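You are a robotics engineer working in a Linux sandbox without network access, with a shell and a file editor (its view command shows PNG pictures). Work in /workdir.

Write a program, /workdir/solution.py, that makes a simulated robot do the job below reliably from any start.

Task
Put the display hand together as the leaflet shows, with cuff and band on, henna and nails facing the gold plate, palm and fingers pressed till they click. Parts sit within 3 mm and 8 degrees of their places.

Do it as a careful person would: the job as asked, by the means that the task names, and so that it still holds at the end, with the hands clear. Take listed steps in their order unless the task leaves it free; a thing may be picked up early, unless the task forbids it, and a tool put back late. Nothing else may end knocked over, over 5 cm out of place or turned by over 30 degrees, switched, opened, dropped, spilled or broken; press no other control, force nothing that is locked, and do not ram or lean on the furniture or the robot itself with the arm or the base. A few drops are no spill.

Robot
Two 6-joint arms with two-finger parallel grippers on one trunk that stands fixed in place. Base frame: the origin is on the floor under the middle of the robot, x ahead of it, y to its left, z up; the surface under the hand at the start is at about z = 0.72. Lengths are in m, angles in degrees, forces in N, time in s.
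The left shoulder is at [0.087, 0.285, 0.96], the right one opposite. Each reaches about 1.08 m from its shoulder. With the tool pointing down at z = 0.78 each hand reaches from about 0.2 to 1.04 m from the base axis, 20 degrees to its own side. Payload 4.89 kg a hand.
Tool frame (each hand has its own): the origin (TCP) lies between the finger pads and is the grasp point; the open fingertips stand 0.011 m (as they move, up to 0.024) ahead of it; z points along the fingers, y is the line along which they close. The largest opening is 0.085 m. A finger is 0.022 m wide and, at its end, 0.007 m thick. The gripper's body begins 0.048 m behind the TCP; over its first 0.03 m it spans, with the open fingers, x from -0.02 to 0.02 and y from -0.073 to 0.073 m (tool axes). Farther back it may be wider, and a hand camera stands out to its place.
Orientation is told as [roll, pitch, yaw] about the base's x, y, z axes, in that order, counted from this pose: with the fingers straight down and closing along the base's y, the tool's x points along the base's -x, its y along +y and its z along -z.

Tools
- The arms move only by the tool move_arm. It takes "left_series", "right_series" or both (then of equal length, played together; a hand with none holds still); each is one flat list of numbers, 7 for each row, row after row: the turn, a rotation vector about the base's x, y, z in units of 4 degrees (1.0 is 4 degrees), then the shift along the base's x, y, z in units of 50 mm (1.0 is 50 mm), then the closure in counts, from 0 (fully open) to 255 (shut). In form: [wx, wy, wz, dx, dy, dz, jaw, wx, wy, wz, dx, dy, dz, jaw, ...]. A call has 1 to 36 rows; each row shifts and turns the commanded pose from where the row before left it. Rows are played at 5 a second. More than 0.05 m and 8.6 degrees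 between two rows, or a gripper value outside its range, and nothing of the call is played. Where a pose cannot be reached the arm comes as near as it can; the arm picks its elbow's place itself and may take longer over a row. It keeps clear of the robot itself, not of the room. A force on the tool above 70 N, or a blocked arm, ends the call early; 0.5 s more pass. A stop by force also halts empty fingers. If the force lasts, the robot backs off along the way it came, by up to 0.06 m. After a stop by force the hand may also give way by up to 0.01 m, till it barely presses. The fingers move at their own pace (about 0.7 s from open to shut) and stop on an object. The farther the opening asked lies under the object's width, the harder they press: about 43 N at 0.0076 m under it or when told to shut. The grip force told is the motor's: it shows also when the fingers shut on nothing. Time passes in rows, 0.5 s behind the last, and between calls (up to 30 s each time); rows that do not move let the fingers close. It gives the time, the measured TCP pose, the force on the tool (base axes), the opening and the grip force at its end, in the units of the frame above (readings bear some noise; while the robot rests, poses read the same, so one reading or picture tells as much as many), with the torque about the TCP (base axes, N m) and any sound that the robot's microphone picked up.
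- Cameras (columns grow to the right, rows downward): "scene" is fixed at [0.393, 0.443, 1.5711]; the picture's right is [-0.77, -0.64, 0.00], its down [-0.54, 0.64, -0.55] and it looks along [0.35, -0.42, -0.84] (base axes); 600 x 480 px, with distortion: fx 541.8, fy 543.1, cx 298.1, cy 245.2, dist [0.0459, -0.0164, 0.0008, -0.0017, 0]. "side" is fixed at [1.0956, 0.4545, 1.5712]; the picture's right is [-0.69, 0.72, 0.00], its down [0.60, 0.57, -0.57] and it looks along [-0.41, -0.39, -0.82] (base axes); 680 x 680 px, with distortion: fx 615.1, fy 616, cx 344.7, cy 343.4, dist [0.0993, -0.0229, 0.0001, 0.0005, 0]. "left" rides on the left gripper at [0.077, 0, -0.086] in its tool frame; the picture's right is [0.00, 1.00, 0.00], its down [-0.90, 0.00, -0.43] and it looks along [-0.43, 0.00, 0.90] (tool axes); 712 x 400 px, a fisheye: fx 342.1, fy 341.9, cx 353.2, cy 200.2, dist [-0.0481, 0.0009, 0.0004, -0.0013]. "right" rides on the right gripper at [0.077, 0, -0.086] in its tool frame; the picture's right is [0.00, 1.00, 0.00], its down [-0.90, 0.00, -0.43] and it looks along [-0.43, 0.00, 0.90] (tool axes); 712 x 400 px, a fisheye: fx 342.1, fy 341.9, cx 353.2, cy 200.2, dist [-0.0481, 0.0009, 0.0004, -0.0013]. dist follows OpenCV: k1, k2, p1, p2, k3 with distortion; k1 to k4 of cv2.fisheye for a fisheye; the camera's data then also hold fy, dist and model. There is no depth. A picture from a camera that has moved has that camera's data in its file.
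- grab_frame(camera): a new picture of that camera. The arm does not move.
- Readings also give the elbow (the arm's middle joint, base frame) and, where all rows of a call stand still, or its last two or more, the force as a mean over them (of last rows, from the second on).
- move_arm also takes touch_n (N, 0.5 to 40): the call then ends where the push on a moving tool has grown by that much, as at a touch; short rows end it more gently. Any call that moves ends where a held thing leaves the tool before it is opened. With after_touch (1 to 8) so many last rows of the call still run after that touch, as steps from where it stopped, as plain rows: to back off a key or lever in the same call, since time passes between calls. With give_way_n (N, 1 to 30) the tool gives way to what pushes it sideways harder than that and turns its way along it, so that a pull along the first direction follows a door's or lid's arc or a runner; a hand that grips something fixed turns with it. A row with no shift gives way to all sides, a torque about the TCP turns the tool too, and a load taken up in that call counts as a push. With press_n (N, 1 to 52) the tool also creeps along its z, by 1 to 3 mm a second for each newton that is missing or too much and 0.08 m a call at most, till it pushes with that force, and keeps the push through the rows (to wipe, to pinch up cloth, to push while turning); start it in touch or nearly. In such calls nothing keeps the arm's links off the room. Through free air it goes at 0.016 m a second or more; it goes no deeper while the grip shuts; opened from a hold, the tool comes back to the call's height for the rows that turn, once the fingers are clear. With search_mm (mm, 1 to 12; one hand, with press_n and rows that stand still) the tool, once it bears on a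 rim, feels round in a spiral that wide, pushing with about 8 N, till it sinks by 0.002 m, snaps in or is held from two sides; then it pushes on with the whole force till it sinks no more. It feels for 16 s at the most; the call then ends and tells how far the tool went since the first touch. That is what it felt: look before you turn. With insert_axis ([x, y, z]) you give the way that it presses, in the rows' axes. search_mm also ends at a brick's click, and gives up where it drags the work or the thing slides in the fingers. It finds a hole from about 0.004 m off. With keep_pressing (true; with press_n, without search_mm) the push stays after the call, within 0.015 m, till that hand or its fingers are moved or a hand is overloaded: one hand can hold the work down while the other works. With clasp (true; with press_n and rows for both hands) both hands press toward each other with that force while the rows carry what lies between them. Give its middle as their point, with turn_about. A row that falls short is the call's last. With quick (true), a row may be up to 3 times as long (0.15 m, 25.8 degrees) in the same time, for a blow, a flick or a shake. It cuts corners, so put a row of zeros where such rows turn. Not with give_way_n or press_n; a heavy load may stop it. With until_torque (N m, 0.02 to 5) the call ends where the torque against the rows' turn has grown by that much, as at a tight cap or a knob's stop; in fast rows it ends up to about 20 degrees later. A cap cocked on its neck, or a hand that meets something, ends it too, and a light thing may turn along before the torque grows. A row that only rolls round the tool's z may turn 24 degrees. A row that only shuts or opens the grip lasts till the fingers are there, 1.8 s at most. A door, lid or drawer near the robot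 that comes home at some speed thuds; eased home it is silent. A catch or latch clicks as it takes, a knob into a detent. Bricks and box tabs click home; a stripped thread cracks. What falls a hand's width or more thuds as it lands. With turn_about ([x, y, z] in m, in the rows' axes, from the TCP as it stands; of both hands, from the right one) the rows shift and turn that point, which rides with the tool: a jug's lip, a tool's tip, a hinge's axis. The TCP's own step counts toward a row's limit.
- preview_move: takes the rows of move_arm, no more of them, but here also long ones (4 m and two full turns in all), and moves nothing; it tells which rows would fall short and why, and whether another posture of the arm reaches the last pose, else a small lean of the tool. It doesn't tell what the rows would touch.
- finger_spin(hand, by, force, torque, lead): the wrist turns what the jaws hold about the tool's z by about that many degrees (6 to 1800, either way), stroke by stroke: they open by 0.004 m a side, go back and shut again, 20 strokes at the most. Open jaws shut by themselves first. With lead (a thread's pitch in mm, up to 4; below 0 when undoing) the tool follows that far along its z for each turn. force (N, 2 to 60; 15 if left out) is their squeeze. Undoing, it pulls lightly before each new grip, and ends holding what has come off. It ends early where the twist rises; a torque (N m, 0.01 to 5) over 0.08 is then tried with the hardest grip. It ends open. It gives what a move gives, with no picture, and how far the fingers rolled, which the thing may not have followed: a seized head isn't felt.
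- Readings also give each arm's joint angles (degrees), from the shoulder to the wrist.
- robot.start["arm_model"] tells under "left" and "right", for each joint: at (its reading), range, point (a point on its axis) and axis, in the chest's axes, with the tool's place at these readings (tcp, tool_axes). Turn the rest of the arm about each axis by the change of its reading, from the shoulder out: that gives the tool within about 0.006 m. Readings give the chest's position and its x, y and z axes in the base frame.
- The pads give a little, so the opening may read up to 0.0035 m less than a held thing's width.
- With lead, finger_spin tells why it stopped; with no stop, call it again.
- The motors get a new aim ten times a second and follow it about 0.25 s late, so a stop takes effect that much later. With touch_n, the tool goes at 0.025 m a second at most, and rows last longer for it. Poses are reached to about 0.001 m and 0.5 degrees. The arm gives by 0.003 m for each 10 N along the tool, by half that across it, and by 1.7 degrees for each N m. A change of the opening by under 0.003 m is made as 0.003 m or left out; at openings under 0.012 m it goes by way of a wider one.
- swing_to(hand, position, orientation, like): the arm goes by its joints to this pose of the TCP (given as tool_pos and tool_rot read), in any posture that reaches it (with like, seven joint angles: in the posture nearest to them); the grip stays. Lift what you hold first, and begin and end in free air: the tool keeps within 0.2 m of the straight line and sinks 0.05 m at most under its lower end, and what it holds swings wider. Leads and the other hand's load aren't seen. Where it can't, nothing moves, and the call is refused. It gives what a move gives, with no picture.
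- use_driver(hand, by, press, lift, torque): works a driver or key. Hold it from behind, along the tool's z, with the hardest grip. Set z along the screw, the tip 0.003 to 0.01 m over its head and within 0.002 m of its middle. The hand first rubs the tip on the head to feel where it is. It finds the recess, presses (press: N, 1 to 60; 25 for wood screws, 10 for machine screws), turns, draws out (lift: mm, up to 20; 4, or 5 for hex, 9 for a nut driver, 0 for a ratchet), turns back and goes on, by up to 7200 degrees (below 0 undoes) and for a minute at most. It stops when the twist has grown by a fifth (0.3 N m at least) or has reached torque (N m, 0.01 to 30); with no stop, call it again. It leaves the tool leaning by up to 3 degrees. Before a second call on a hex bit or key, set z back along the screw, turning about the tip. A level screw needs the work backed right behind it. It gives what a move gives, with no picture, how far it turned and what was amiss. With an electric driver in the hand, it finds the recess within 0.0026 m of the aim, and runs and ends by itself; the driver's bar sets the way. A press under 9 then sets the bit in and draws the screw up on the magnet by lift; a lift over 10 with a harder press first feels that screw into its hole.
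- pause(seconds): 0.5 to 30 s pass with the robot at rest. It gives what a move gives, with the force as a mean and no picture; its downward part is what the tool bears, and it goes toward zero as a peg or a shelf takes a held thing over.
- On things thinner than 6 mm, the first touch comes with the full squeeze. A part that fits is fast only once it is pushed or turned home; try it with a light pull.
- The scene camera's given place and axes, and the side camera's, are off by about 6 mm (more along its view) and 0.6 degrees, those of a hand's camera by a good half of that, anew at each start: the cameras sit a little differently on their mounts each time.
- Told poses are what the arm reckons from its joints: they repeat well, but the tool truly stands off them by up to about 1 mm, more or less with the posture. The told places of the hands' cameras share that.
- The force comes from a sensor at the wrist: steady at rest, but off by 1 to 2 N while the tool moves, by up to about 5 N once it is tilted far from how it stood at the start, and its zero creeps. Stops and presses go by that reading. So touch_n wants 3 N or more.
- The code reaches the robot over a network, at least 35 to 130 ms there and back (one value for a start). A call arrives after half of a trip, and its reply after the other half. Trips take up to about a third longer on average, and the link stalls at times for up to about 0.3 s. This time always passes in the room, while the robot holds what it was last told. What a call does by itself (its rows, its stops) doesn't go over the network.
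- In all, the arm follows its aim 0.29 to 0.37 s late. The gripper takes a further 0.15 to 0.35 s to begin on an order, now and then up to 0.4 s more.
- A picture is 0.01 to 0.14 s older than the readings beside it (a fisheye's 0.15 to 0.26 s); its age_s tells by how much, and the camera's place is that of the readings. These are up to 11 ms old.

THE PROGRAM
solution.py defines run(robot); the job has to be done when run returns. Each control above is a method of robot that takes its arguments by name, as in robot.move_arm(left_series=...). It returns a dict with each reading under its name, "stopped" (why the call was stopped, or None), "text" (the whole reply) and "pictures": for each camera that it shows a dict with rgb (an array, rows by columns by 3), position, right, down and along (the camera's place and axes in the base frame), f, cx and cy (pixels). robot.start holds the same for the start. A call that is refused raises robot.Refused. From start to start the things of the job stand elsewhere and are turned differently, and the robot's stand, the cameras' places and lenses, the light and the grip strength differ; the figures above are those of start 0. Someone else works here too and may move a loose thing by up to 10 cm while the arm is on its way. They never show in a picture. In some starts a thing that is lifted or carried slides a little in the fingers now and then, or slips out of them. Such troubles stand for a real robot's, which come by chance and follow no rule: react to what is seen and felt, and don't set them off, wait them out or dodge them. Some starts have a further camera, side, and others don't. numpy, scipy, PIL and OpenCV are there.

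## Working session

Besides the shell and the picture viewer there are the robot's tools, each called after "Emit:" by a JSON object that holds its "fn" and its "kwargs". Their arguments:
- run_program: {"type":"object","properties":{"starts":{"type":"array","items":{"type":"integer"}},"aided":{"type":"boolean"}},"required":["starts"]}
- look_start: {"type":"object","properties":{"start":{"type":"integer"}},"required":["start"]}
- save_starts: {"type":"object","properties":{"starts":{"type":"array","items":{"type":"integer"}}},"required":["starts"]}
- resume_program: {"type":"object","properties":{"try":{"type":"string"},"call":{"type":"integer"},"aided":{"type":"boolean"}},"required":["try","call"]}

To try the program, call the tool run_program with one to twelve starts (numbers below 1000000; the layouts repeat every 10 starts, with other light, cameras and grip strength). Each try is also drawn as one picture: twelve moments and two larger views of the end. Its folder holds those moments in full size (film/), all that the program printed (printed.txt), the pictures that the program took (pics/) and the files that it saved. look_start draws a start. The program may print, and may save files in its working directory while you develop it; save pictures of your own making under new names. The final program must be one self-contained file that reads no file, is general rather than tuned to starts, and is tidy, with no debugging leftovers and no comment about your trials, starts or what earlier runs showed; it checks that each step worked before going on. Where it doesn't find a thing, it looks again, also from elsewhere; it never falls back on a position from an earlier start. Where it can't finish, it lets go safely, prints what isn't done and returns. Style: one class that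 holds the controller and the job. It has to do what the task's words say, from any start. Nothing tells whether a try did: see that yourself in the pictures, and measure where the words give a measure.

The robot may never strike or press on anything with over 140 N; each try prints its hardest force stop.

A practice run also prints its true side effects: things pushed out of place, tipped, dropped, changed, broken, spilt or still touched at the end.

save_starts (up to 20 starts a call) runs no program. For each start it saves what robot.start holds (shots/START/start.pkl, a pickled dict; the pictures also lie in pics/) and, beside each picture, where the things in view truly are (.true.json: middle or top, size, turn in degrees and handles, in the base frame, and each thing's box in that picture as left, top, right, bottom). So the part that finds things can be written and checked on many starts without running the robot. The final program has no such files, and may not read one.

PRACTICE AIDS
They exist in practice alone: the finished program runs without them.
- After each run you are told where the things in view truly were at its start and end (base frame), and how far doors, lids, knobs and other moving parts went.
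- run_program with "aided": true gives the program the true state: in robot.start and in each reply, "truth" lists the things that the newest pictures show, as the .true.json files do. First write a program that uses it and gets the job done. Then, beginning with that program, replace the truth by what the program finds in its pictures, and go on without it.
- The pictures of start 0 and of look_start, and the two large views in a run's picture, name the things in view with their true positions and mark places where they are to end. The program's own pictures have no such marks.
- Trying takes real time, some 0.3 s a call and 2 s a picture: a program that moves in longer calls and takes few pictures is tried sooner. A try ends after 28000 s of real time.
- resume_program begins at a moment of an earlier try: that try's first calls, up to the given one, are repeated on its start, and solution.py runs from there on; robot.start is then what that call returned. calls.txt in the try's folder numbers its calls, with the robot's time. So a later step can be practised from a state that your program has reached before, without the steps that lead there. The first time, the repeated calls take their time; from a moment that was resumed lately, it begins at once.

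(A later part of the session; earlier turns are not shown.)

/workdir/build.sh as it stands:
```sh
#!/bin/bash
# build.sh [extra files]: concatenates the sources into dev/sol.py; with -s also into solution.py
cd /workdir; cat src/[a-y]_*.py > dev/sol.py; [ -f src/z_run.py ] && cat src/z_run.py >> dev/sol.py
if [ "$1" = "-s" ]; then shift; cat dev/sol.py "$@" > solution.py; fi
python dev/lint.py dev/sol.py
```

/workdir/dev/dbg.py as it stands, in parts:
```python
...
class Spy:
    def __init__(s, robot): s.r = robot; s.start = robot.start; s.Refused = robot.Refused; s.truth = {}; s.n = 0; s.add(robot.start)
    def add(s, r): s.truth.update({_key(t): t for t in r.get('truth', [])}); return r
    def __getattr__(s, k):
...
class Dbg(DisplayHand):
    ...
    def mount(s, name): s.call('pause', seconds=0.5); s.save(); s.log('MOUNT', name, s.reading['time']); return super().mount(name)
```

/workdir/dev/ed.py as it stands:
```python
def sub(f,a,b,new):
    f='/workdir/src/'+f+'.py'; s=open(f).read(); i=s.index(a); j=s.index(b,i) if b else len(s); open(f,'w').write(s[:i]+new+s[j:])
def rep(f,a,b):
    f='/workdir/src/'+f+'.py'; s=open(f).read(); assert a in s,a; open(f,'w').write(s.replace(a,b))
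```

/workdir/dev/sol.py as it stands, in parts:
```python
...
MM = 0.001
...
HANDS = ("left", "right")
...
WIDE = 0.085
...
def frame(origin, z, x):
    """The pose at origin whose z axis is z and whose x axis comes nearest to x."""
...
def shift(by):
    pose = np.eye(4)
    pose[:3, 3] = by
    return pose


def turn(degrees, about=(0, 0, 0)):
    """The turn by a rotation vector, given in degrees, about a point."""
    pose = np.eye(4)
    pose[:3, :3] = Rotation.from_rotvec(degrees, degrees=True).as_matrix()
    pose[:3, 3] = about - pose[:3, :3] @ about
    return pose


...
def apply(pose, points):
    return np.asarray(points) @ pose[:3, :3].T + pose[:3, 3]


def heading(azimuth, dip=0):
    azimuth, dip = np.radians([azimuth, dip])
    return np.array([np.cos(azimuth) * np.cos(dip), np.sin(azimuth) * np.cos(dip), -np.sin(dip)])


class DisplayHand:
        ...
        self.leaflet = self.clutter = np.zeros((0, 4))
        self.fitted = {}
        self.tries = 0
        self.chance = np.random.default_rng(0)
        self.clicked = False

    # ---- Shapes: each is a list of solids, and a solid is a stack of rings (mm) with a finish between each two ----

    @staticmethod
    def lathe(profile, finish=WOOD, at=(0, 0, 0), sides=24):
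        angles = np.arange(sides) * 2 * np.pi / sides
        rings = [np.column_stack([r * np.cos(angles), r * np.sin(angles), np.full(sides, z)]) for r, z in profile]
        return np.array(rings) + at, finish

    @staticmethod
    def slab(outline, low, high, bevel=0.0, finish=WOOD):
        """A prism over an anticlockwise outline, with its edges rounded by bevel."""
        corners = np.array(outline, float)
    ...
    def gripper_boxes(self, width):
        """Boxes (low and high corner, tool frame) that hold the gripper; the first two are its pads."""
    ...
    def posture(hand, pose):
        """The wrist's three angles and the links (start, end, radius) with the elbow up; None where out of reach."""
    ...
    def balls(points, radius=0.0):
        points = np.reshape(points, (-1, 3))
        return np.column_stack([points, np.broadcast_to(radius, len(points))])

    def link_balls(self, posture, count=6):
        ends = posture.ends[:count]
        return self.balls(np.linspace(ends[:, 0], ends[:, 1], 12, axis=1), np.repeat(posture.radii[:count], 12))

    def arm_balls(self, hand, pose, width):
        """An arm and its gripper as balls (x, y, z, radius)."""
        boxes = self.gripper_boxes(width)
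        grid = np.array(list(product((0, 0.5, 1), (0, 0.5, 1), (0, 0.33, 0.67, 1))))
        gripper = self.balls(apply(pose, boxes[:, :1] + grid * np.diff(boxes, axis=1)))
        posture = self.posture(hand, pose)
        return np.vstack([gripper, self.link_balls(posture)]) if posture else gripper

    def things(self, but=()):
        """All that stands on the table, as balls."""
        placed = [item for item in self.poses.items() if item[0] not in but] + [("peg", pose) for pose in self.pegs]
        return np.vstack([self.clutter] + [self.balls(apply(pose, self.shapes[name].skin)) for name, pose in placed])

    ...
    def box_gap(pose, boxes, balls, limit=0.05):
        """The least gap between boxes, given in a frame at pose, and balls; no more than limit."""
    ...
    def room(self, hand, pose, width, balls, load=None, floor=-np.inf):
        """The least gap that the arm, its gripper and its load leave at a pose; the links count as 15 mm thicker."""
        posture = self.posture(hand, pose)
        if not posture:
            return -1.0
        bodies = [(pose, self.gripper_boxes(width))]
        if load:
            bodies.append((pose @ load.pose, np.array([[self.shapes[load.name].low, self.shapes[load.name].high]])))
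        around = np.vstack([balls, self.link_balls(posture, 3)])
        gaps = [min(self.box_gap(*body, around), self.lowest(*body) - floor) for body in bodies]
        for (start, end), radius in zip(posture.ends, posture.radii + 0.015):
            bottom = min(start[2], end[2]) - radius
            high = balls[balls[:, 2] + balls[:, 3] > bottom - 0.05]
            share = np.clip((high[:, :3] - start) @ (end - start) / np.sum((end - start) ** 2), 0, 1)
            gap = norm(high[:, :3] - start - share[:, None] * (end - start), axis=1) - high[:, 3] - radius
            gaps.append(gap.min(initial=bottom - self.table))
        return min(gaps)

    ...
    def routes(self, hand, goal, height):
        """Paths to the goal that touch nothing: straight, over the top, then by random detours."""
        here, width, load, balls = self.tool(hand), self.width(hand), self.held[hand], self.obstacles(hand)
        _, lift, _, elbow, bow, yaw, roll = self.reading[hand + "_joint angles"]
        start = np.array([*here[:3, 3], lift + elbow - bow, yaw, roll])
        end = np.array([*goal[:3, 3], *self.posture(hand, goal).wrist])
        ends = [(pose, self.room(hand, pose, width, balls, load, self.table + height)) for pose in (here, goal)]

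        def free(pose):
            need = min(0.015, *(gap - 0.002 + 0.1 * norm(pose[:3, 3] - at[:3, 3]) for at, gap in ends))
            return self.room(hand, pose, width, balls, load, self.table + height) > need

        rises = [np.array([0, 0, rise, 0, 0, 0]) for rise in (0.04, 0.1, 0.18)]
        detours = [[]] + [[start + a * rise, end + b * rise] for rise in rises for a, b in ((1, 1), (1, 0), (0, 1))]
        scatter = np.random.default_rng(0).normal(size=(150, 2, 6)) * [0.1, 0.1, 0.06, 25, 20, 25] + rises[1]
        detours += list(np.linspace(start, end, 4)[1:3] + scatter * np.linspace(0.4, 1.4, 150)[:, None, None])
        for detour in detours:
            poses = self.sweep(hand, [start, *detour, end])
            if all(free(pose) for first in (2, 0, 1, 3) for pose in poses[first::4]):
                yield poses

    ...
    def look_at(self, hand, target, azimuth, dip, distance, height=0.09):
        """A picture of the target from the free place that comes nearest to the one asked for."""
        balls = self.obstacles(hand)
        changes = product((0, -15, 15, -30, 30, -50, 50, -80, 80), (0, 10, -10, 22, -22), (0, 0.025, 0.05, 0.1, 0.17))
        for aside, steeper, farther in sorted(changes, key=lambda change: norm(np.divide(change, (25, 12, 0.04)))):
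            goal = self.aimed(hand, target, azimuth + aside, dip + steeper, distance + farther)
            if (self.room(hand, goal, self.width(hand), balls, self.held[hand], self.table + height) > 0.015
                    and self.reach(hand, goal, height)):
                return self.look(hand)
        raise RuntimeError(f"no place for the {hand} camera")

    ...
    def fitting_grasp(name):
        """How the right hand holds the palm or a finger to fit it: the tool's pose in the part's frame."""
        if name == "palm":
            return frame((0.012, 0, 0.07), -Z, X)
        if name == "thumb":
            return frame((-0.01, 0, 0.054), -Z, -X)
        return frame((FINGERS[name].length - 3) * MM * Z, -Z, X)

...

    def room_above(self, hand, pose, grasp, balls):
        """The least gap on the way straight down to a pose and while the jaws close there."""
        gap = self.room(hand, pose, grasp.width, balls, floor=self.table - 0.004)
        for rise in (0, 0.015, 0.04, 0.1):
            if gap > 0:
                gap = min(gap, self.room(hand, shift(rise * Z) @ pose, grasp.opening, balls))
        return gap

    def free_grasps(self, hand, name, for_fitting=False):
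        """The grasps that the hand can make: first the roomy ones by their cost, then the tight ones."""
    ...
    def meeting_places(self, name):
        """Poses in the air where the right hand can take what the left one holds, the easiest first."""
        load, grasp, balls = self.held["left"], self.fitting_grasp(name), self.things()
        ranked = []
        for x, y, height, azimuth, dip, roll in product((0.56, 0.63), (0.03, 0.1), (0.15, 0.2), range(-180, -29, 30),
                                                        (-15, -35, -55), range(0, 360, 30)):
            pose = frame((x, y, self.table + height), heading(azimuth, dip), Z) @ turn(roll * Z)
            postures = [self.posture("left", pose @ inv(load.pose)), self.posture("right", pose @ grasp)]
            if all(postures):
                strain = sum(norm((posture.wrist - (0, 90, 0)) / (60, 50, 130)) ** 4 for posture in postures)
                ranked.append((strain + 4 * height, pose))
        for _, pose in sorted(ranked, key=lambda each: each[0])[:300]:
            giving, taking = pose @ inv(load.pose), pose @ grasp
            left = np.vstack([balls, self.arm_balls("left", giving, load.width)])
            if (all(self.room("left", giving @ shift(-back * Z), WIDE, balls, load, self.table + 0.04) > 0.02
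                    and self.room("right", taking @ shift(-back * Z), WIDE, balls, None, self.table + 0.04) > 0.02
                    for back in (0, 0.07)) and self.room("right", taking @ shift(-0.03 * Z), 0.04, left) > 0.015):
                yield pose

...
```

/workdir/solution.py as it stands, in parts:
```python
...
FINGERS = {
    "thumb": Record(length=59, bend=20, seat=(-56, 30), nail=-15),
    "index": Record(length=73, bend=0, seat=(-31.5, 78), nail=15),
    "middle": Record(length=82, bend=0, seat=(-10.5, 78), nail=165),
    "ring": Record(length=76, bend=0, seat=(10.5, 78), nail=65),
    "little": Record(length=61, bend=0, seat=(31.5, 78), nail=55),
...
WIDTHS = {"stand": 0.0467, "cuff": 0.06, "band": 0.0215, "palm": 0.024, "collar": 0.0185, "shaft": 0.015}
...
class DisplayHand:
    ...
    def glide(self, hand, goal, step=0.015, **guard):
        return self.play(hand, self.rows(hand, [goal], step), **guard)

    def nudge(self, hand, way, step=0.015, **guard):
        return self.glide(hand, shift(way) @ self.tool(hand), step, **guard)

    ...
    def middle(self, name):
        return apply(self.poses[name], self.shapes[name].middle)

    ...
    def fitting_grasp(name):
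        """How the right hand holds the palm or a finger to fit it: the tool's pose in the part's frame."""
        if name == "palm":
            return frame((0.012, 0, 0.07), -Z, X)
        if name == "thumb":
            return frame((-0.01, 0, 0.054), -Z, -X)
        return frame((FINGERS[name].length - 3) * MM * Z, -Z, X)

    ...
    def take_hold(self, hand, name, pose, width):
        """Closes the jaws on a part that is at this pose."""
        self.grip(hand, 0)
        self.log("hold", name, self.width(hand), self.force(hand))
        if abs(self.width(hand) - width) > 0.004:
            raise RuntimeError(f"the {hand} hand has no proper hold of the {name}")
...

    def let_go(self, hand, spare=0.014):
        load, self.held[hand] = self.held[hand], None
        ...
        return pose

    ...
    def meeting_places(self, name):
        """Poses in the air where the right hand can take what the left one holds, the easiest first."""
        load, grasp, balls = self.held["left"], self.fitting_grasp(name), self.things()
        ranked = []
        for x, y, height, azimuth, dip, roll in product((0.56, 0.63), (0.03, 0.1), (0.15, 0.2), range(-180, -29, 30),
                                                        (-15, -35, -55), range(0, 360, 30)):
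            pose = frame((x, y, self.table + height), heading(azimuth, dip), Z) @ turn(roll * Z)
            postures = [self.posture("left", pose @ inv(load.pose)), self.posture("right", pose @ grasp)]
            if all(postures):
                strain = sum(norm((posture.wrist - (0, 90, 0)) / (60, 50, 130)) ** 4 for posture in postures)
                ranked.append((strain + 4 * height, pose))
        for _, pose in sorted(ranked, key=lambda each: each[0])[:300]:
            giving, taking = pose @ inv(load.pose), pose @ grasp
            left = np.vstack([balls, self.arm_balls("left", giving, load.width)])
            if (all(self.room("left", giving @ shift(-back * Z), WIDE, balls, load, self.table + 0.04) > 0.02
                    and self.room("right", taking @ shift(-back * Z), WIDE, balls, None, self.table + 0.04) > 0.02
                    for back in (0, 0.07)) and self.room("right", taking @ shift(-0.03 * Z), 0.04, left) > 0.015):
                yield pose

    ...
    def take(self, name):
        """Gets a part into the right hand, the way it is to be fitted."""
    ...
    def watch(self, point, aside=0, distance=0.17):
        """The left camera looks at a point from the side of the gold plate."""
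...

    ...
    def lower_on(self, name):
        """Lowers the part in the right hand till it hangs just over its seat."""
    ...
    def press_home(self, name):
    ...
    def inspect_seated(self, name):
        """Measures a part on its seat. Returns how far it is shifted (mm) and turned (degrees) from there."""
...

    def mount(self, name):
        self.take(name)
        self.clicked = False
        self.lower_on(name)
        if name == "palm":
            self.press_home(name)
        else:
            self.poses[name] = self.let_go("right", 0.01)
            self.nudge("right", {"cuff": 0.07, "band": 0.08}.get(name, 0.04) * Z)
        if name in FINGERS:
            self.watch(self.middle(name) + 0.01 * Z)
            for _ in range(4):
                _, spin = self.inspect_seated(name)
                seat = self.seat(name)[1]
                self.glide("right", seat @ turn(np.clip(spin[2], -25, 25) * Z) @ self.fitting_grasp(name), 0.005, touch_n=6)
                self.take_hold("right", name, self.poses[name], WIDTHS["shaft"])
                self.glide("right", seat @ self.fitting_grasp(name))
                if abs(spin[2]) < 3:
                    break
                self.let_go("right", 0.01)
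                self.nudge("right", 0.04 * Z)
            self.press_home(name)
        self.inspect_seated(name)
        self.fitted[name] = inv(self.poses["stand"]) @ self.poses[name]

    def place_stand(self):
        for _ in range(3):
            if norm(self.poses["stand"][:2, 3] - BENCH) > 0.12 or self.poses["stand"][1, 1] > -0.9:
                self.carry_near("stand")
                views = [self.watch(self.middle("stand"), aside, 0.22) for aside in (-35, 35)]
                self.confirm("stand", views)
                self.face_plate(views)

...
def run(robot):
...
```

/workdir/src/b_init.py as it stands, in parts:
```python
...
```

```bash
cd /workdir/dev && cat > t8.py <<'EOF'
from dv import *
d,S,T=pickle.load(open('/tmp/sv1.pkl','rb'))
st=pickle.load(open('/workdir/runs/017_start1/state189.pkl','rb')); vars(d).update(st)
g=next(d.free_grasps('left','palm')); print(inv(d.poses['palm'])@g.pose*[1,1,1,1000],g.gap)
load=Record(name='palm',pose=inv(g.pose)@d.poses.pop('palm'),width=.078); d.held['left']=load
grasp=d.fitting_grasp('palm'); balls=d.things()
ranked=[]
t0=time.time()
for x, y, height, azimuth, dip, roll in product((0.56, 0.63), (0.03, 0.1), (0.15, 0.2), range(-180, 180, 30),(15,-15, -35, -55), range(0, 360, 30)):
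    pose = frame((x, y, d.table + height), heading(azimuth, dip), Z) @ turn(roll * Z)
    P = [d.posture("left", pose @ inv(load.pose)), d.posture("right", pose @ grasp)]
    if all(P):
        strain = sum(norm((p.wrist - (0, 90, 0)) / (60, 50, 130)) ** 4 for p in P); ranked.append((strain+4*height,pose,(x,y,height,azimuth,dip,roll),P))
print(len(ranked),time.time()-t0)
for s,pose,k,P in sorted(ranked,key=lambda e:e[0])[:12]:
    giving, taking = pose @ inv(load.pose), pose @ grasp
    left = np.vstack([balls, d.arm_balls("left", giving, load.width)])
    print(round(s,2),k,P[0].wrist.round(),P[1].wrist.round(),np.array([d.room("left", giving @ shift(-b * Z), WIDE, balls, load, d.table + 0.04) for b in (0,.07)]+[d.room("right", taking @ shift(-b * Z), WIDE, balls, None, d.table + 0.04) for b in (0,.07)]+[d.room("right", taking @ shift(-b * Z), 0.04, left) for b in (0,.03)])/MM)
EOF
python t8.py
```

```text
[[   1.      0.      0.    -21.  ]
 [   0.      0.     -1.     17.69]
 [  -0.      1.     -0.     39.  ]
 [   0.      0.      0.   1000.  ]] 0.021733006698606172
1186 0.8420705795288086
2.33 (0.56, 0.03, 0.15, 90, -35, 300) [ 43. 102.  42.] [ 46. 125.  31.] [   40.2     50.      48.77 -1000.     -78.18 -1000.  ]
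2.44 (0.56, 0.03, 0.15, 120, -55, 270) [ 52. 112.  73.] [ 11. 124.  19.] [   50.   -1000.      49.06    50.     -72.33   -86.91]
2.46 (0.56, 0.1, 0.15, 120, -55, 270) [ 50. 116.  70.] [ 13. 123.  23.] [ 50.    50.    50.    50.   -41.67 -64.53]
2.46 (0.63, 0.1, 0.15, 120, -55, 270) [ 50. 118.  68.] [ 11. 124.  19.] [   50.   -1000.      49.      50.     -86.26  -101.03]
2.47 (0.63, 0.1, 0.15, 150, -55, 270) [54. 99. 84.] [-10. 124. -18.] [   50.   -1000.      29.07    32.06   -69.69   -93.4 ]
2.47 (0.56, 0.1, 0.15, 150, -55, 270) [55. 98. 85.] [ -7. 124. -13.] [ 50.    50.    33.3   37.68 -29.21 -58.98]
2.48 (0.56, 0.1, 0.15, 120, -55, 300) [60. 95. 68.] [ 13. 123.  -7.] [   48.52 -1000.      43.53    45.09   -76.6   -100.17]
2.5 (0.56, 0.03, 0.15, 90, -55, 300) [ 58. 111.  58.] [ 25. 115.  18.] [   43.24 -1000.      50.      50.     -70.31   -44.37]
2.52 (0.56, 0.03, 0.15, 120, -55, 300) [60. 91. 70.] [ 10. 124. -12.] [   42.38 -1000.      36.3     42.24   -81.11   -81.28]
2.53 (0.56, 0.03, 0.15, 150, -55, 270) [55. 94. 87.] [-10. 124. -18.] [   50.   -1000.      29.07    32.63   -54.6    -79.51]
2.53 (0.56, 0.03, 0.2, 90, -35, 300) [ 43. 102.  42.] [ 46. 125.  31.] [   50.   -1000.      43.95 -1000.     -89.6  -1000.  ]
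2.54 (0.56, 0.03, 0.15, 90, -35, 270) [ 21. 119.  39.] [ 46. 124.  61.] [   50.      50.      48.82 -1000.     -78.79 -1000.  ]
```

```bash
cd /workdir/dev && cat > t8.py <<'EOF'
from dv import *
d,S,T=pickle.load(open('/tmp/sv1.pkl','rb'))
st=pickle.load(open('/workdir/runs/017_start1/state189.pkl','rb')); vars(d).update(st)
d.poses.pop('palm'); balls=d.things()
for ls,rs in product((1,-1),(1,-1)):
  load=Record(name='palm',pose=inv(frame((-.021,.0177,.039),-Y,ls*X)),width=.078); d.held['left']=load
  grasp=frame((0.012, 0, 0.07), -Z, rs*X)
  ranked=[]
  for x, y, height, azimuth, dip, roll in product((0.56, 0.63), (0.03, 0.1), (0.15, 0.2), range(-180, 180, 30),(15,-15, -35, -55), range(0, 360, 30)):
    pose = frame((x, y, d.table + height), heading(azimuth, dip), Z) @ turn(roll * Z)
    P = [d.posture("left", pose @ inv(load.pose)), d.posture("right", pose @ grasp)]
    if all(P):
        strain = sum(norm((p.wrist - (0, 90, 0)) / (60, 50, 130)) ** 4 for p in P); ranked.append((strain+4*height,pose,(x,y,height,azimuth,dip,roll),P))
  print(ls,rs,len(ranked)); n=0
  for i,(s,pose,k,P) in enumerate(sorted(ranked,key=lambda e:e[0])):
    giving, taking = pose @ inv(load.pose), pose @ grasp
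    left = np.vstack([balls, d.arm_balls("left", giving, load.width)])
    r=np.array([d.room("left", giving @ shift(-b * Z), WIDE, balls, load, d.table + 0.04) for b in (0,.07)]+[d.room("right", taking @ shift(-b * Z), WIDE, balls, None, d.table + 0.04) for b in (0,.07)]+[d.room("right", taking @ shift(-b * Z), 0.04, left) for b in (0,.03)])/MM
    if r[:4].min()>20 and r[4:].min()>0:
        n+=1
        if n<5: print(i,round(s,2),k,P[0].wrist.round(),P[1].wrist.round(),r)
  print(n)
EOF
python t8.py
```

```text
1 1 1186
0
1 -1 1219
0
-1 1 1250
0
-1 -1 1293
0
```

```bash
cd /workdir/dev && cat > t8b.py <<'EOF'
from dv import *
d,S,T=pickle.load(open('/tmp/sv1.pkl','rb'))
def gg(a,wa,b,wb):
    boxes = d.gripper_boxes(wa); g = np.array(list(product(*[np.linspace(0,1,7)]*3)))
    out=[]
    for i,bx in enumerate(boxes):
        P=d.balls(apply(a,bx[0]+g*(bx[1]-bx[0])))
        for j,by in enumerate(d.gripper_boxes(wb)): out.append((round(d.box_gap(b,by[None],P)/MM,1),i,j))
    return sorted(out)[:4]
for ls,rs in product((1,-1),(1,-1)):
  L=frame((-.021,.0177,.039),-Y,ls*X); R=frame((0.012, 0, 0.07), -Z, rs*X)
  for back in (0,.03): print(ls,rs,back,gg(L,.078,R@shift(-back*Z),.04))
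EOF
python t8b.py; cat e5.py | head -40
```

```text
1 1 0 [(np.float64(-6.0), 4, 5), (np.float64(-6.0), 6, 7), (np.float64(-3.3), 4, 7), (np.float64(2.5), 0, 5)]
1 1 0.03 [(np.float64(6.7), 4, 5), (np.float64(9.7), 4, 3), (np.float64(11.0), 0, 1), (np.float64(11.7), 6, 5)]
1 -1 0 [(np.float64(-6.0), 4, 4), (np.float64(-6.0), 6, 6), (np.float64(-3.3), 4, 6), (np.float64(2.5), 0, 4)]
1 -1 0.03 [(np.float64(6.7), 4, 4), (np.float64(9.7), 4, 2), (np.float64(11.0), 0, 0), (np.float64(11.7), 6, 4)]
-1 1 0 [(np.float64(-6.0), 5, 5), (np.float64(-6.0), 7, 7), (np.float64(-3.3), 5, 7), (np.float64(2.5), 1, 5)]
-1 1 0.03 [(np.float64(6.7), 5, 5), (np.float64(9.7), 5, 3), (np.float64(11.0), 1, 1), (np.float64(11.7), 7, 5)]
-1 -1 0 [(np.float64(-6.0), 5, 4), (np.float64(-6.0), 7, 6), (np.float64(-3.3), 5, 6), (np.float64(2.5), 1, 4)]
-1 -1 0.03 [(np.float64(6.7), 5, 4), (np.float64(9.7), 5, 2), (np.float64(11.0), 1, 0), (np.float64(11.7), 7, 4)]
def run(robot):
    b=C(robot); h='left'; T=b.truth('left','side')
    c,yaw,_=T['palm']; a=np.radians(yaw)
    P=np.array([[np.cos(a),np.sin(a),0],[0,0,1],[np.sin(a),-np.cos(a),0]]).T
    o=c-P@[-0.0123,0,0.043]
    gl=np.array([-0.02,0.0045+0.0143,0.038]); GL=tool([0,-1,0],[-1,0,0])
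    gr=np.array([0.014,0,0.070]); GR=tool([0,0,-1],[1,0,0])
    b.go(h,o+P@gl+[0,0,0.08],P@GL); b.shot(h,'palm_above'); b.move(h,o+P@gl,step=0.005,touch_n=5); b.grip(h,255); b.rel(h,[0,0,0.1]); b.shot(h,'palm_inL')
    s=0.5**.5
    P=np.array([[1,0,0],[0,s,s],[0,-s,s]]).T; o=np.array([0.55,0.15,0.86])
    b.go(h,o+P@gl,P@GL)
    b.go('right',o+P@(gr+[0,0,0.08]),P@GR,jaw=110); b.shot('right','palm_ho'); b.shot('left','palm_hoL'); print(b.truth('side')['palm'],o+P@[-0.0123,0,0.043])
    b.move('right',o+P@gr,step=0.005,touch_n=5); b.grip('right',255); b.say(h,'L'); b.truth('side','scene'); b.grip(h,0); b.say('right','R'); b.rel(h,P@[0,0.08,0]); b.shot(h,'palm_inR_L')
    b.go(h,[0.55,0.45,0.95],R0)
    h='right'; b.shot(h,'palm_inR')
    c,yaw,_=T['stand']; P=Rz(yaw); o=np.array([c[0],c[1],0.72+0.066])
    b.go(h,o+P@gr+[0,0,0.05],P@GR); b.move(h,o+P@gr+[0,0,0.016],P@GR); print(b.truth('side','scene')['palm'],o+P@[-0.0123,0,0.043+0.016])
    for i in range(16):
        b.play(h,[[0,0,0,0,0,-0.002/0.05,255]]+[[0]*6+[255]]*2); b.say(h,'INS',o+P@gr); print('   M',b.last[h+'_moment'])
        if b.last[h+'_ft_force'][2]>40: break
    print(b.truth('side','scene')['palm'])
```

```bash
cd /workdir/dev && sed -i 's/(0.012, 0, 0.07)/(0.024, 0, 0.071)/' t8.py && python t8.py
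```

```text
1 1 1174
63 2.97 (0.56, 0.1, 0.15, -180, -55, 270) [54. 79. 98.] [-27. 113. -52.] [50.   50.   41.35 38.82  6.    9.74]
73 3.17 (0.56, 0.03, 0.15, -180, -55, 270) [ 54.  75. 101.] [-29. 111. -57.] [50.   50.   46.02 43.57  6.    9.74]
76 3.17 (0.56, 0.1, 0.2, -180, -55, 270) [54. 79. 98.] [-27. 113. -52.] [50.   50.   41.35 38.82  6.    9.74]
88 3.37 (0.56, 0.03, 0.2, -180, -55, 270) [ 54.  75. 101.] [-29. 111. -57.] [50.   50.   46.02 43.57  6.    9.74]
271
1 -1 1203
3 2.71 (0.56, 0.03, 0.15, -30, -55, 270) [-55.  87. -92.] [ 24.  64. -46.] [50.   50.   50.   50.    6.    9.74]
5 2.8 (0.63, 0.03, 0.15, -30, -55, 270) [-55.  84. -94.] [ 25.  65. -48.] [50.   50.   50.   50.    6.    9.74]
8 2.91 (0.56, 0.03, 0.2, -30, -55, 270) [-55.  87. -92.] [ 24.  64. -46.] [50.   50.   50.   50.    6.    9.74]
9 2.92 (0.56, 0.1, 0.15, -30, -55, 270) [-54.  80. -97.] [ 22.  62. -41.] [50.   50.   50.   50.    6.    9.74]
325
-1 1 1239
0 2.19 (0.56, 0.1, 0.15, -150, -35, 240) [ 45.  87. -52.] [-55.  95. -57.] [50.   50.   50.   50.    6.    9.74]
1 2.22 (0.56, 0.03, 0.15, -150, -35, 240) [ 44.  84. -48.] [-55.  88. -61.] [50.   50.   50.   50.    6.    9.74]
2 2.22 (0.63, 0.1, 0.15, -150, -35, 240) [ 45.  88. -53.] [-55.  91. -59.] [46.71 50.   50.   50.    6.    9.74]
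4 2.39 (0.56, 0.1, 0.2, -150, -35, 240) [ 45.  87. -52.] [-55.  95. -57.] [50.   50.   50.   50.    6.    9.74]
307
-1 -1 1278
0 2.32 (0.63, 0.1, 0.15, -90, -55, 270) [ 1. 35. -1.] [-13.  57.  22.] [50.   50.   40.77 50.    6.    9.74]
1 2.33 (0.56, 0.1, 0.15, -90, -55, 270) [ 1. 35. -1.] [-14.  58.  25.] [50.   50.   41.07 50.    6.    9.74]
3 2.33 (0.63, 0.03, 0.15, -90, -55, 270) [-9. 36. 12.] [-9. 56. 15.] [50.   50.   33.77 50.    6.    9.74]
5 2.34 (0.56, 0.03, 0.15, -90, -55, 270) [-11.  36.  13.] [-10.  56.  17.] [50.   50.   42.55 50.    6.    9.74]
378
```

```bash
cd /workdir/dev && python - <<'EOF'
from ed import *
rep('i_handle','return frame((0.012, 0, 0.07), -Z, X)','return frame((0.024, 0, 0.071), -Z, X)')
rep('i_handle','0.04, left) > 0.015):','0.04, left) > 0.005):')
sub('k_job','    def mount(self, name):','    def place_stand','''    def mount(self, name):
        self.take(name)
        self.clicked = False
        self.lower_on(name)
        self.poses[name] = self.let_go("right", 0.01)
        self.nudge("right", {"cuff": 0.07, "band": 0.08}.get(name, 0.04) * Z)
        if name == "palm":
            self.glide("right", self.seat(name)[1] @ frame(0.11 * Z, -Z, X))
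            self.glide("right", self.seat(name)[1] @ frame(0.068 * Z, -Z, X), 0.005, touch_n=6)
            self.take_hold("right", name, self.poses[name], WIDTHS["palm"])
            self.press_home(name)
        if name in FINGERS:
            self.watch(self.middle(name) + 0.01 * Z)
            for _ in range(4):
                _, spin = self.inspect_seated(name)
                seat = self.seat(name)[1]
                self.glide("right", seat @ turn(np.clip(spin[2], -25, 25) * Z) @ self.fitting_grasp(name), 0.005, touch_n=6)
                self.take_hold("right", name, self.poses[name], WIDTHS["shaft"])
                self.glide("right", seat @ self.fitting_grasp(name))
                if abs(spin[2]) < 3:
                    break
                self.let_go("right", 0.01)
                self.nudge("right", 0.04 * Z)
            self.press_home(name)
        self.inspect_seated(name)
        self.fitted[name] = inv(self.poses["stand"]) @ self.poses[name]

''')
EOF
cat > res.sh <<'EOF'
#!/bin/bash
# res.sh RUN CALL "python statements": builds solution.py for resume_program
cd /workdir; cp runs/$1/state$2.pkl /workdir/w/state$2.pkl
printf 'def run(robot):\n    d=Dbg(Spy(robot)); d.load("/workdir/w/state%s.pkl")\n    %s\n' $2 "$3" > /tmp/x.py
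./build.sh -s dev/dbg.py /tmp/x.py
EOF
chmod +x res.sh; ./res.sh 017_start1 189 "for n in ['palm',*FINGERS,'band']: d.mount(n)"; grep -n "pictures" ../src/b_init.py
```

```text
8:        self.mounts = {hand: inv(self.tool(hand)) @ self.told_camera(robot.start["pictures"][hand]) for hand in HANDS}
```

```bash
cd /workdir/dev && python - <<'EOF'
s=open('dbg.py').read()
s=s.replace("""s.n = 0; s.add(robot.start)
""","""s.n = 0; s.add(robot.start); s.start = robot.start if robot.start.get('pictures') else {**robot.start, 'pictures': {h: robot.grab_frame(camera=h)['pictures'][h] for h in HANDS}}
""")
open('dbg.py','w').write(s)
EOF
./res.sh 017_start1 189 "for n in ['palm',*FINGERS,'band']: d.mount(n)"
```

```text
(no output)
```

Emit:
{"fn": "resume_program", "kwargs": {"try": "017_start1", "call": 189, "aided": true}}

```text
start 1: the program crashed; ended at 627 s after 158 calls; force stops 0; side effects: dh thumb is still touched; picture: runs/018_start1/film.png
truly, at the start (base frame, m): wrist stand middle [0.8, 0.127, 0.766], turned -9.0 degrees; jewelled cuff middle [0.968, 0.113, 0.735], turned 107.0 degrees; wedding band middle [1.04, 0.09, 0.741], turned 180.0 degrees; wooden palm middle [0.813, -0.06, 0.739], turned -164.0 degrees; wooden thumb middle [0.685, -0.075, 0.736], turned -85.0 degrees; wooden index finger middle [0.494, 0.102, 0.735], turned 28.0 degrees; wooden middle finger middle [0.61, 0.09, 0.768], turned 100.0 degrees; wooden ring finger middle [0.463, -0.068, 0.735], turned 20.0 degrees; wooden little finger middle [0.53, -0.054, 0.735], turned 22.0 degrees; display hand leaflet middle [0.79, -0.232, 0.853], turned 180.0 degrees; teal pile middle [0.321, -0.088, 0.77], turned 0.0 degrees; folded baby t-shirt middle [0.323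, -0.081, 0.75], turned 1.0 degrees; folded baby t-shirt middle [0.321, -0.085, 0.73], turned -1.0 degrees
truly, at the end (base frame, m): wrist stand middle [0.463, 0.239, 0.759], turned 128.0 degrees; jewelled cuff middle [0.462, 0.237, 0.748], turned -171.0 degrees; wedding band middle [0.401, 0.14, 0.724], turned 20.0 degrees; wooden palm middle [0.471, 0.229, 0.831], turned 127.0 degrees; wooden thumb middle [0.458, 0.295, 0.876], turned -150.0 degrees; wooden index finger middle [0.494, 0.098, 0.735], turned 28.0 degrees; wooden middle finger middle [0.609, 0.087, 0.768], turned 100.0 degrees; wooden ring finger middle [0.463, -0.072, 0.735], turned 21.0 degrees; wooden little finger middle [0.53, -0.058, 0.735], turned 22.0 degrees; crank leaflet middle [0.573, 0.341, 0.483], turned 180.0 degrees; teal pile middle [0.321, -0.088, 0.77], turned 0.0 degrees; folded baby t-shirt middle [0.323, -0.081, 0.75], turned 1.0 degrees; folded baby t-shirt middle [0.321, -0.085, 0.73], turned -1.0 degrees
Traceback (most recent call last):
  File "solution.py", line 1385, in run
    for n in ['palm',*FINGERS,'band']: d.mount(n)
                                       ~~~~~~~^^^
  File "solution.py", line 1382, in mount
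    def mount(s, name): s.call('pause', seconds=0.5); s.save(); s.log('MOUNT', name, s.reading['time']); return super().mount(name)
                                                                                                                ~~~~~~~~~~~~~^^^^^^
  File "solution.py", line 1300, in mount
    self.lower_on(name)
    ~~~~~~~~~~~~~^^^^^^
  File "solution.py", line 1238, in lower_on
    self.align(name, support, shift((x * MM, y * MM, 0)) @ hover, top)
    ~~~~~~~~~~^^^^^^^^^^^^^^^^^^^^^^^^^^^^^^^^^^^^^^^^^^^^^^^^^^^^^^^^
  File "solution.py", line 1217, in align
    views = [self.register(self.look(hand), support, focus) for hand in HANDS]
             ~~~~~~~~~~~~~^^^^^^^^^^^^^^^^^^^^^^^^^^^^^^^^^
  File "solution.py", line 1208, in register
    raise RuntimeError(f"the {support} is not where it was")
RuntimeError: the palm is not where it was
```

```bash
cd /workdir && cat runs/018_start1/log.txt
```

```text
190 f26 STATE
190 f26 MOUNT palm 373.4
197 f28 confirm palm err[-0.1  0.2  0.2] yaw -163.8/-164 tilt 90.3/90 0.7821
200 f30 confirm palm err[-0.   0.4  0. ] yaw -164.1/-164 tilt 89.7/90 0.8116
206 f30 hold palm 0.0779 [-0.3  0.4  0.6]
216 f31 handover palm err[-0.   0.8 -0.1] yaw -90.3/-90 tilt 35.4/35 0.5845 [0.64 0.81 0.21]
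227 f32 hold palm 0.0241 [ 1.1 -0.7 -1.7]
241 f33 register stand [-0.12  0.29  0.2 ] 0.4981
243 f34 register stand [ 0.69 -0.05  0.67] 0.4555
243 f35 align palm err[-0.9  0.1  0. ] yaw -164.8/-165 tilt 0.8/1 0.5589 [-0.65 -1.09 -0.73] [-0.76 -0.12 -0.01]
249 f36 register stand [-0.08  0.23  0.15] 0.497
251 f37 register stand [ 0.7  -0.08  0.91] 0.435
251 f38 align palm err[-0.6  0.2 -0.3] yaw -164.7/-165 tilt 0.3/1 0.5536 [ 0.63 -0.17 -0.12] [ 0.29 -0.04  0.02]
261 f38 lowered palm 3.453 [-0.3  0.2  0.1] None
266 f38 hold palm 0.0241 [0.2 0.  0.3]
268 f38 push 3.4 0.1 None
269 f38 push 5.8 0.1 None
270 f38 push 9.7 0.2 None
271 f38 push 12 0 None
272 f38 push 14.2 0 None
273 f38 push 17.6 0.1 None
274 f38 push 19.3 0.1 None
275 f38 push 21.8 1.1 snap
283 f38 pressed palm True True
287 f39 register stand [-0.15  0.73  0.01] 0.5485
289 f40 register stand [ 0.81 -0.01  0.58] 0.612
289 f41 seated palm err[-0.3 -0.4 -0.5] yaw -164.8/-165 tilt 1.2/0 0.5441 1 [-0.   -0.86  0.8 ] [-1.14 -0.2  -0.07]
290 f41 STATE
290 f41 MOUNT thumb 525.3
297 f43 confirm thumb err[ 0.9  0.3 -0. ] yaw -84.9/-85 tilt 92.2/89 0.8686
300 f45 confirm thumb err[0.7 0.3 0.2] yaw -84.7/-85 tilt 91.9/89 0.8542
307 f45 hold thumb 0.0175 [-0.5  1.3  3.6]
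318 f46 handover thumb err[ 1.2  1.  -1.2] yaw -53.6/-41 tilt 34.6/32 0.5671 [-0.85  1.12 -0.23]
318 f46 nail thumb 0.3495 6.417
322 f47 nail thumb 0.6399 -0.03644
329 f47 hold thumb 0.0149 [ 0. -1. -1.]
345 f48 register palm [ 1.76 -0.2   1.99] 0.1994
```

View /workdir/runs/018_start1/film.png

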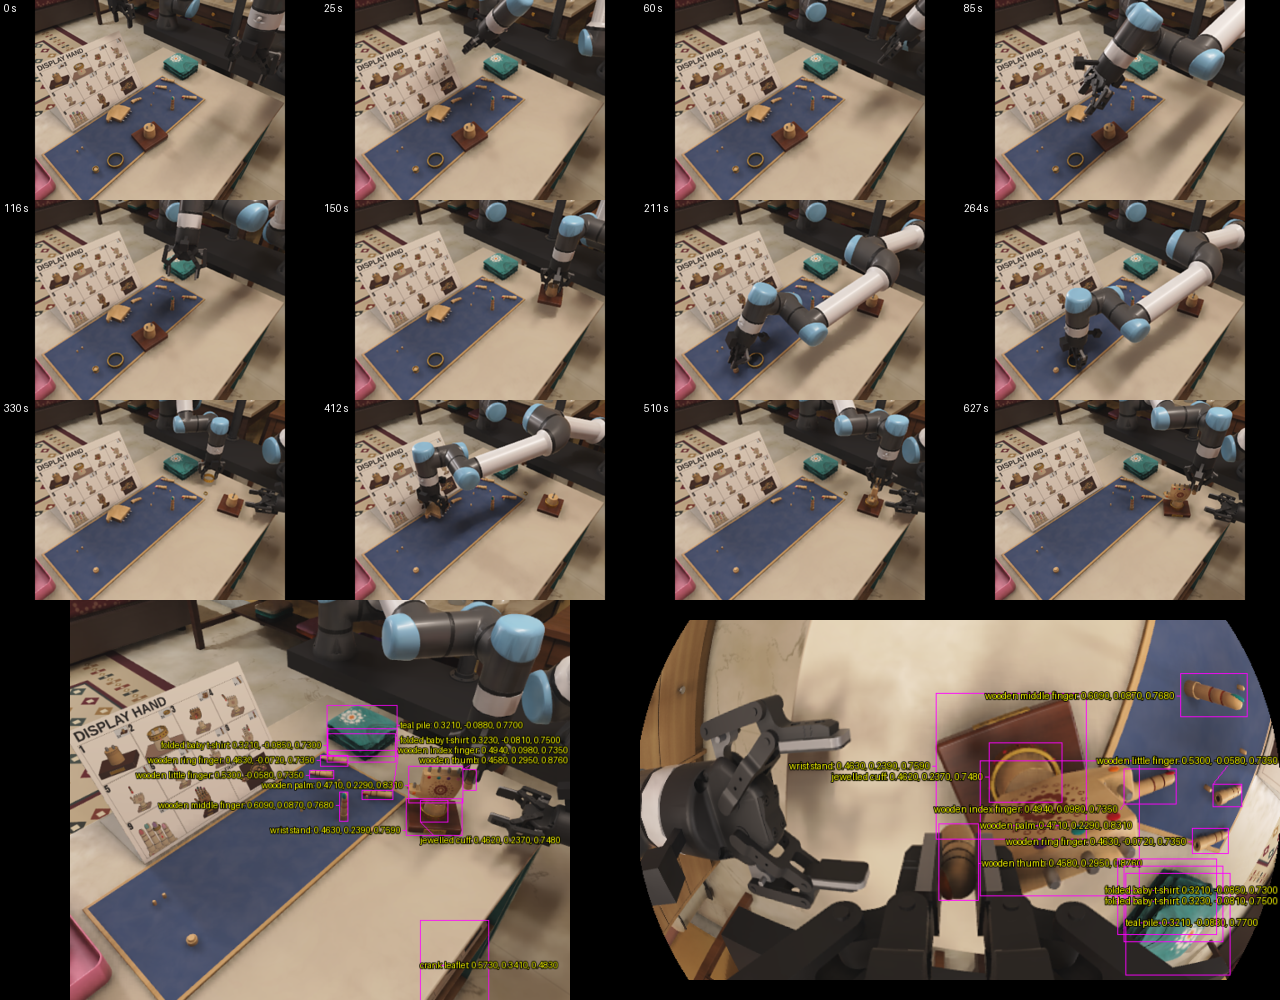

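```bash
cd /workdir/dev && python - <<'EOF'
from dv import *
for i in range(41,49):
    n,g,V,a,k,r,T,P=pickle.load(open(f'/workdir/runs/018_start1/fit{i}.pkl','rb')); print(i,n,T['stand']['centre'],T['stand']['yaw'],T['palm']['centre'],T['index']['centre'])
EOF
awk 'NR>=290' ../runs/018_start1/calls.txt | tr '\n' ';' ; ls ../runs/018_start1/film ../runs/018_start1/pics | tr '\n' ' '
```

```text
41 palm [0.4, 0.28, 0.759] -165.0 [0.412, 0.283, 0.831] [0.494, 0.102, 0.735]
42 thumb [0.463, 0.239, 0.759] 128.0 [0.471, 0.229, 0.831] [0.494, 0.098, 0.735]
43 thumb [0.463, 0.239, 0.759] 128.0 [0.471, 0.229, 0.831] [0.494, 0.098, 0.735]
44 thumb [0.463, 0.239, 0.759] 128.0 [0.471, 0.229, 0.831] [0.494, 0.098, 0.735]
45 thumb [0.463, 0.239, 0.759] 128.0 [0.471, 0.229, 0.831] [0.494, 0.098, 0.735]
46 thumb [0.463, 0.239, 0.759] 128.0 [0.471, 0.229, 0.831] [0.494, 0.098, 0.735]
47 thumb [0.463, 0.239, 0.759] 128.0 [0.471, 0.229, 0.831] [0.494, 0.098, 0.735]
48 palm [0.463, 0.239, 0.759] 128.0 [0.471, 0.229, 0.831] [0.494, 0.098, 0.735]
290 524.0 s pause;291 524.1 s grab_frame;292 525.3 s pause;293 525.5 s preview_move;294 533.4 s move_arm;295 535.4 s move_arm;296 535.6 s preview_move;297 543.2 s move_arm;298 544.2 s pause;299 544.3 s grab_frame;300 548.3 s move_arm;301 549.4 s pause;302 549.5 s grab_frame;303 551.7 s move_arm;304 553.1 s move_arm;305 554.4 s move_arm;306 555.8 s move_arm;307 557.1 s move_arm;308 559.7 s move_arm;309 561.6 s move_arm;310 563.8 s move_arm;311 565.6 s move_arm;312 566.1 s preview_move;313 570.2 s move_arm;314 570.4 s preview_move;315 578.6 s move_arm;316 580.0 s move_arm;317 581.1 s pause;318 581.1 s grab_frame;319 582.3 s pause;320 582.4 s grab_frame;321 582.5 s preview_move;322 584.0 s move_arm;323 585.1 s pause;324 585.2 s grab_frame;325 587.2 s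 move_arm;326 589.8 s move_arm;327 591.1 s move_arm;328 592.5 s move_arm;329 593.8 s move_arm;330 595.2 s move_arm;331 597.1 s move_arm;332 599.3 s move_arm;333 601.0 s move_arm;334 603.4 s move_arm;335 603.6 s preview_move;336 609.3 s move_arm;337 610.4 s pause;338 610.5 s grab_frame;339 610.7 s preview_move;340 618.6 s move_arm;341 620.2 s move_arm;342 621.7 s move_arm;343 623.1 s move_arm;344 624.5 s move_arm;345 625.8 s move_arm;346 626.9 s pause;347 627.0 s grab_frame;../runs/018_start1/film: 00_0s.png 01_25s.png 02_60s.png 03_85s.png 04_116s.png 05_150s.png 06_211s.png 07_264s.png 08_330s.png 09_412s.png 10_510s.png 11_627s.png  ../runs/018_start1/pics: 226_left.json 226_left.png 227_right.json 227_right.png 236_left.json 236_left.png 239_left.json 239_left.png 254_left.json 254_left.png 256_right.json 256_right.png 260_right.json 260_right.png 274_left.json 274_left.png 283_left.json 283_left.png 285_right.json 285_right.png 291_left.json 291_left.png 293_right.json 293_right.png 331_left.json 331_left.png 333_right.json 333_right.png 342_left.json 342_left.png 345_left.json 345_left.png 362_left.json 362_left.png 364_right.json 364_right.png 368_right.json 368_right.png 383_left.json 383_left.png 392_left.json 392_left.png 
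```

```bash
cd /workdir/dev && python - <<'EOF'
from ed import *
sub('e_motion','    @staticmethod\n    def lowest','        for (start, end), radius in zip(posture.ends','''    def bodies(self, pose, width, load):
        """The gripper and its load, each as a frame and boxes in it."""
        bodies = [(pose, self.gripper_boxes(width))]
        if load:
            bodies.append((pose @ load.pose, np.array([[self.shapes[load.name].low, self.shapes[load.name].high]])))
        return bodies

    def headroom(self, pose, width, load=None):
        """How high over the table the lowest point of the gripper and its load is."""
        return min(at[2, 3] + (boxes * at[2, :3]).min(1).sum(1).min() for at, boxes in self.bodies(pose, width, load)) - self.table

    def room(self, hand, pose, width, balls, load=None, height=-0.002):
        """The least gap that the arm, its gripper and its load leave at a pose; the links count as 15 mm thicker."""
        posture = self.posture(hand, pose)
        if not posture or self.headroom(pose, width, load) < height:
            return -1.0
        around = np.vstack([balls, self.link_balls(posture, 3)])
        gaps = [self.box_gap(*body, around) for body in self.bodies(pose, width, load)]
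''')
sub('e_motion','        ends = [(pose, self.room(hand, pose, width, balls, load, self.table + height))','        rises = ','''        places = np.array([start[:3], end[:3]])
        gaps = np.array([self.room(hand, pose, width, balls, load, -1) for pose in (here, goal)]).clip(-0.005)
        heights = np.array([self.headroom(pose, width, load) for pose in (here, goal)])

        def free(pose):
            away = norm(places - pose[:3, 3], axis=1)
            floor = min(height, *(heights - 0.002 + 0.4 * away))
            return self.room(hand, pose, width, balls, load, floor) > min(0.018, *(gaps - 0.002 + 0.15 * away))

''')
rep('g_look','self.held[hand], self.table + height)','self.held[hand], height)')
rep('i_handle',', balls, floor=self.table - 0.004)',', balls)')
rep('i_handle','self.table + 0.04)','0.04)')
EOF
grep -n "floor" ../src/*.py; ./res.sh 018_start1 290 "for n in [*FINGERS,'band']: d.mount(n)"
```

```text
../src/e_motion.py:144:            floor = min(height, *(heights - 0.002 + 0.4 * away))
../src/e_motion.py:145:            return self.room(hand, pose, width, balls, load, floor) > min(0.018, *(gaps - 0.002 + 0.15 * away))
```

Emit:
{"fn": "resume_program", "kwargs": {"try": "018_start1", "call": 292, "aided": true}}

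```text
start 1: the program crashed; ended at 1552 s after 759 calls; force stops 0; side effects: dh ring is still touched; picture: runs/019_start1/film.png
truly, at the start (base frame, m): wrist stand middle [0.8, 0.127, 0.766], turned -9.0 degrees; jewelled cuff middle [0.968, 0.113, 0.735], turned 107.0 degrees; wedding band middle [1.04, 0.09, 0.741], turned 180.0 degrees; wooden palm middle [0.813, -0.06, 0.739], turned -164.0 degrees; wooden thumb middle [0.685, -0.075, 0.736], turned -85.0 degrees; wooden index finger middle [0.494, 0.102, 0.735], turned 28.0 degrees; wooden middle finger middle [0.61, 0.09, 0.768], turned 100.0 degrees; wooden ring finger middle [0.463, -0.068, 0.735], turned 20.0 degrees; wooden little finger middle [0.53, -0.054, 0.735], turned 22.0 degrees; display hand leaflet middle [0.79, -0.232, 0.853], turned 180.0 degrees; teal pile middle [0.321, -0.088, 0.77], turned 0.0 degrees; folded baby t-shirt middle [0.323, -0.081, 0.75], turned 1.0 degrees; folded baby t-shirt middle [0.321, -0.085, 0.73], turned -1.0 degrees
truly, at the end (base frame, m): wrist stand middle [0.405, 0.282, 0.759], turned -165.0 degrees; jewelled cuff middle [0.405, 0.282, 0.748], turned -102.0 degrees; wedding band middle [0.401, 0.14, 0.724], turned 20.0 degrees; wooden palm middle [0.417, 0.285, 0.831], turned -165.0 degrees; wooden thumb middle [0.464, 0.298, 0.845], turned -163.0 degrees; wooden index finger middle [0.435, 0.29, 0.901], turned -176.0 degrees; wooden middle finger middle [0.415, 0.285, 0.905], turned -164.0 degrees; wooden ring finger middle [0.389, 0.277, 0.932], turned -177.0 degrees; wooden little finger middle [0.53, -0.054, 0.735], turned 22.0 degrees; teal pile middle [0.321, -0.088, 0.77], turned 0.0 degrees; folded baby t-shirt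 middle [0.323, -0.081, 0.75], turned 1.0 degrees; folded baby t-shirt middle [0.321, -0.085, 0.73], turned -1.0 degrees
Traceback (most recent call last):
  File "solution.py", line 1392, in run
    for n in [*FINGERS,'band']: d.mount(n)
                                ~~~~~~~^^^
  File "solution.py", line 1389, in mount
    def mount(s, name): s.call('pause', seconds=0.5); s.save(); s.log('MOUNT', name, s.reading['time']); return super().mount(name)
                                                                                                                ~~~~~~~~~~~~~^^^^^^
  File "solution.py", line 1307, in mount
    self.lower_on(name)
    ~~~~~~~~~~~~~^^^^^^
  File "solution.py", line 1257, in lower_on
    raise RuntimeError(f"the {name} doesn't go onto its seat")
RuntimeError: the ring doesn't go onto its seat
```

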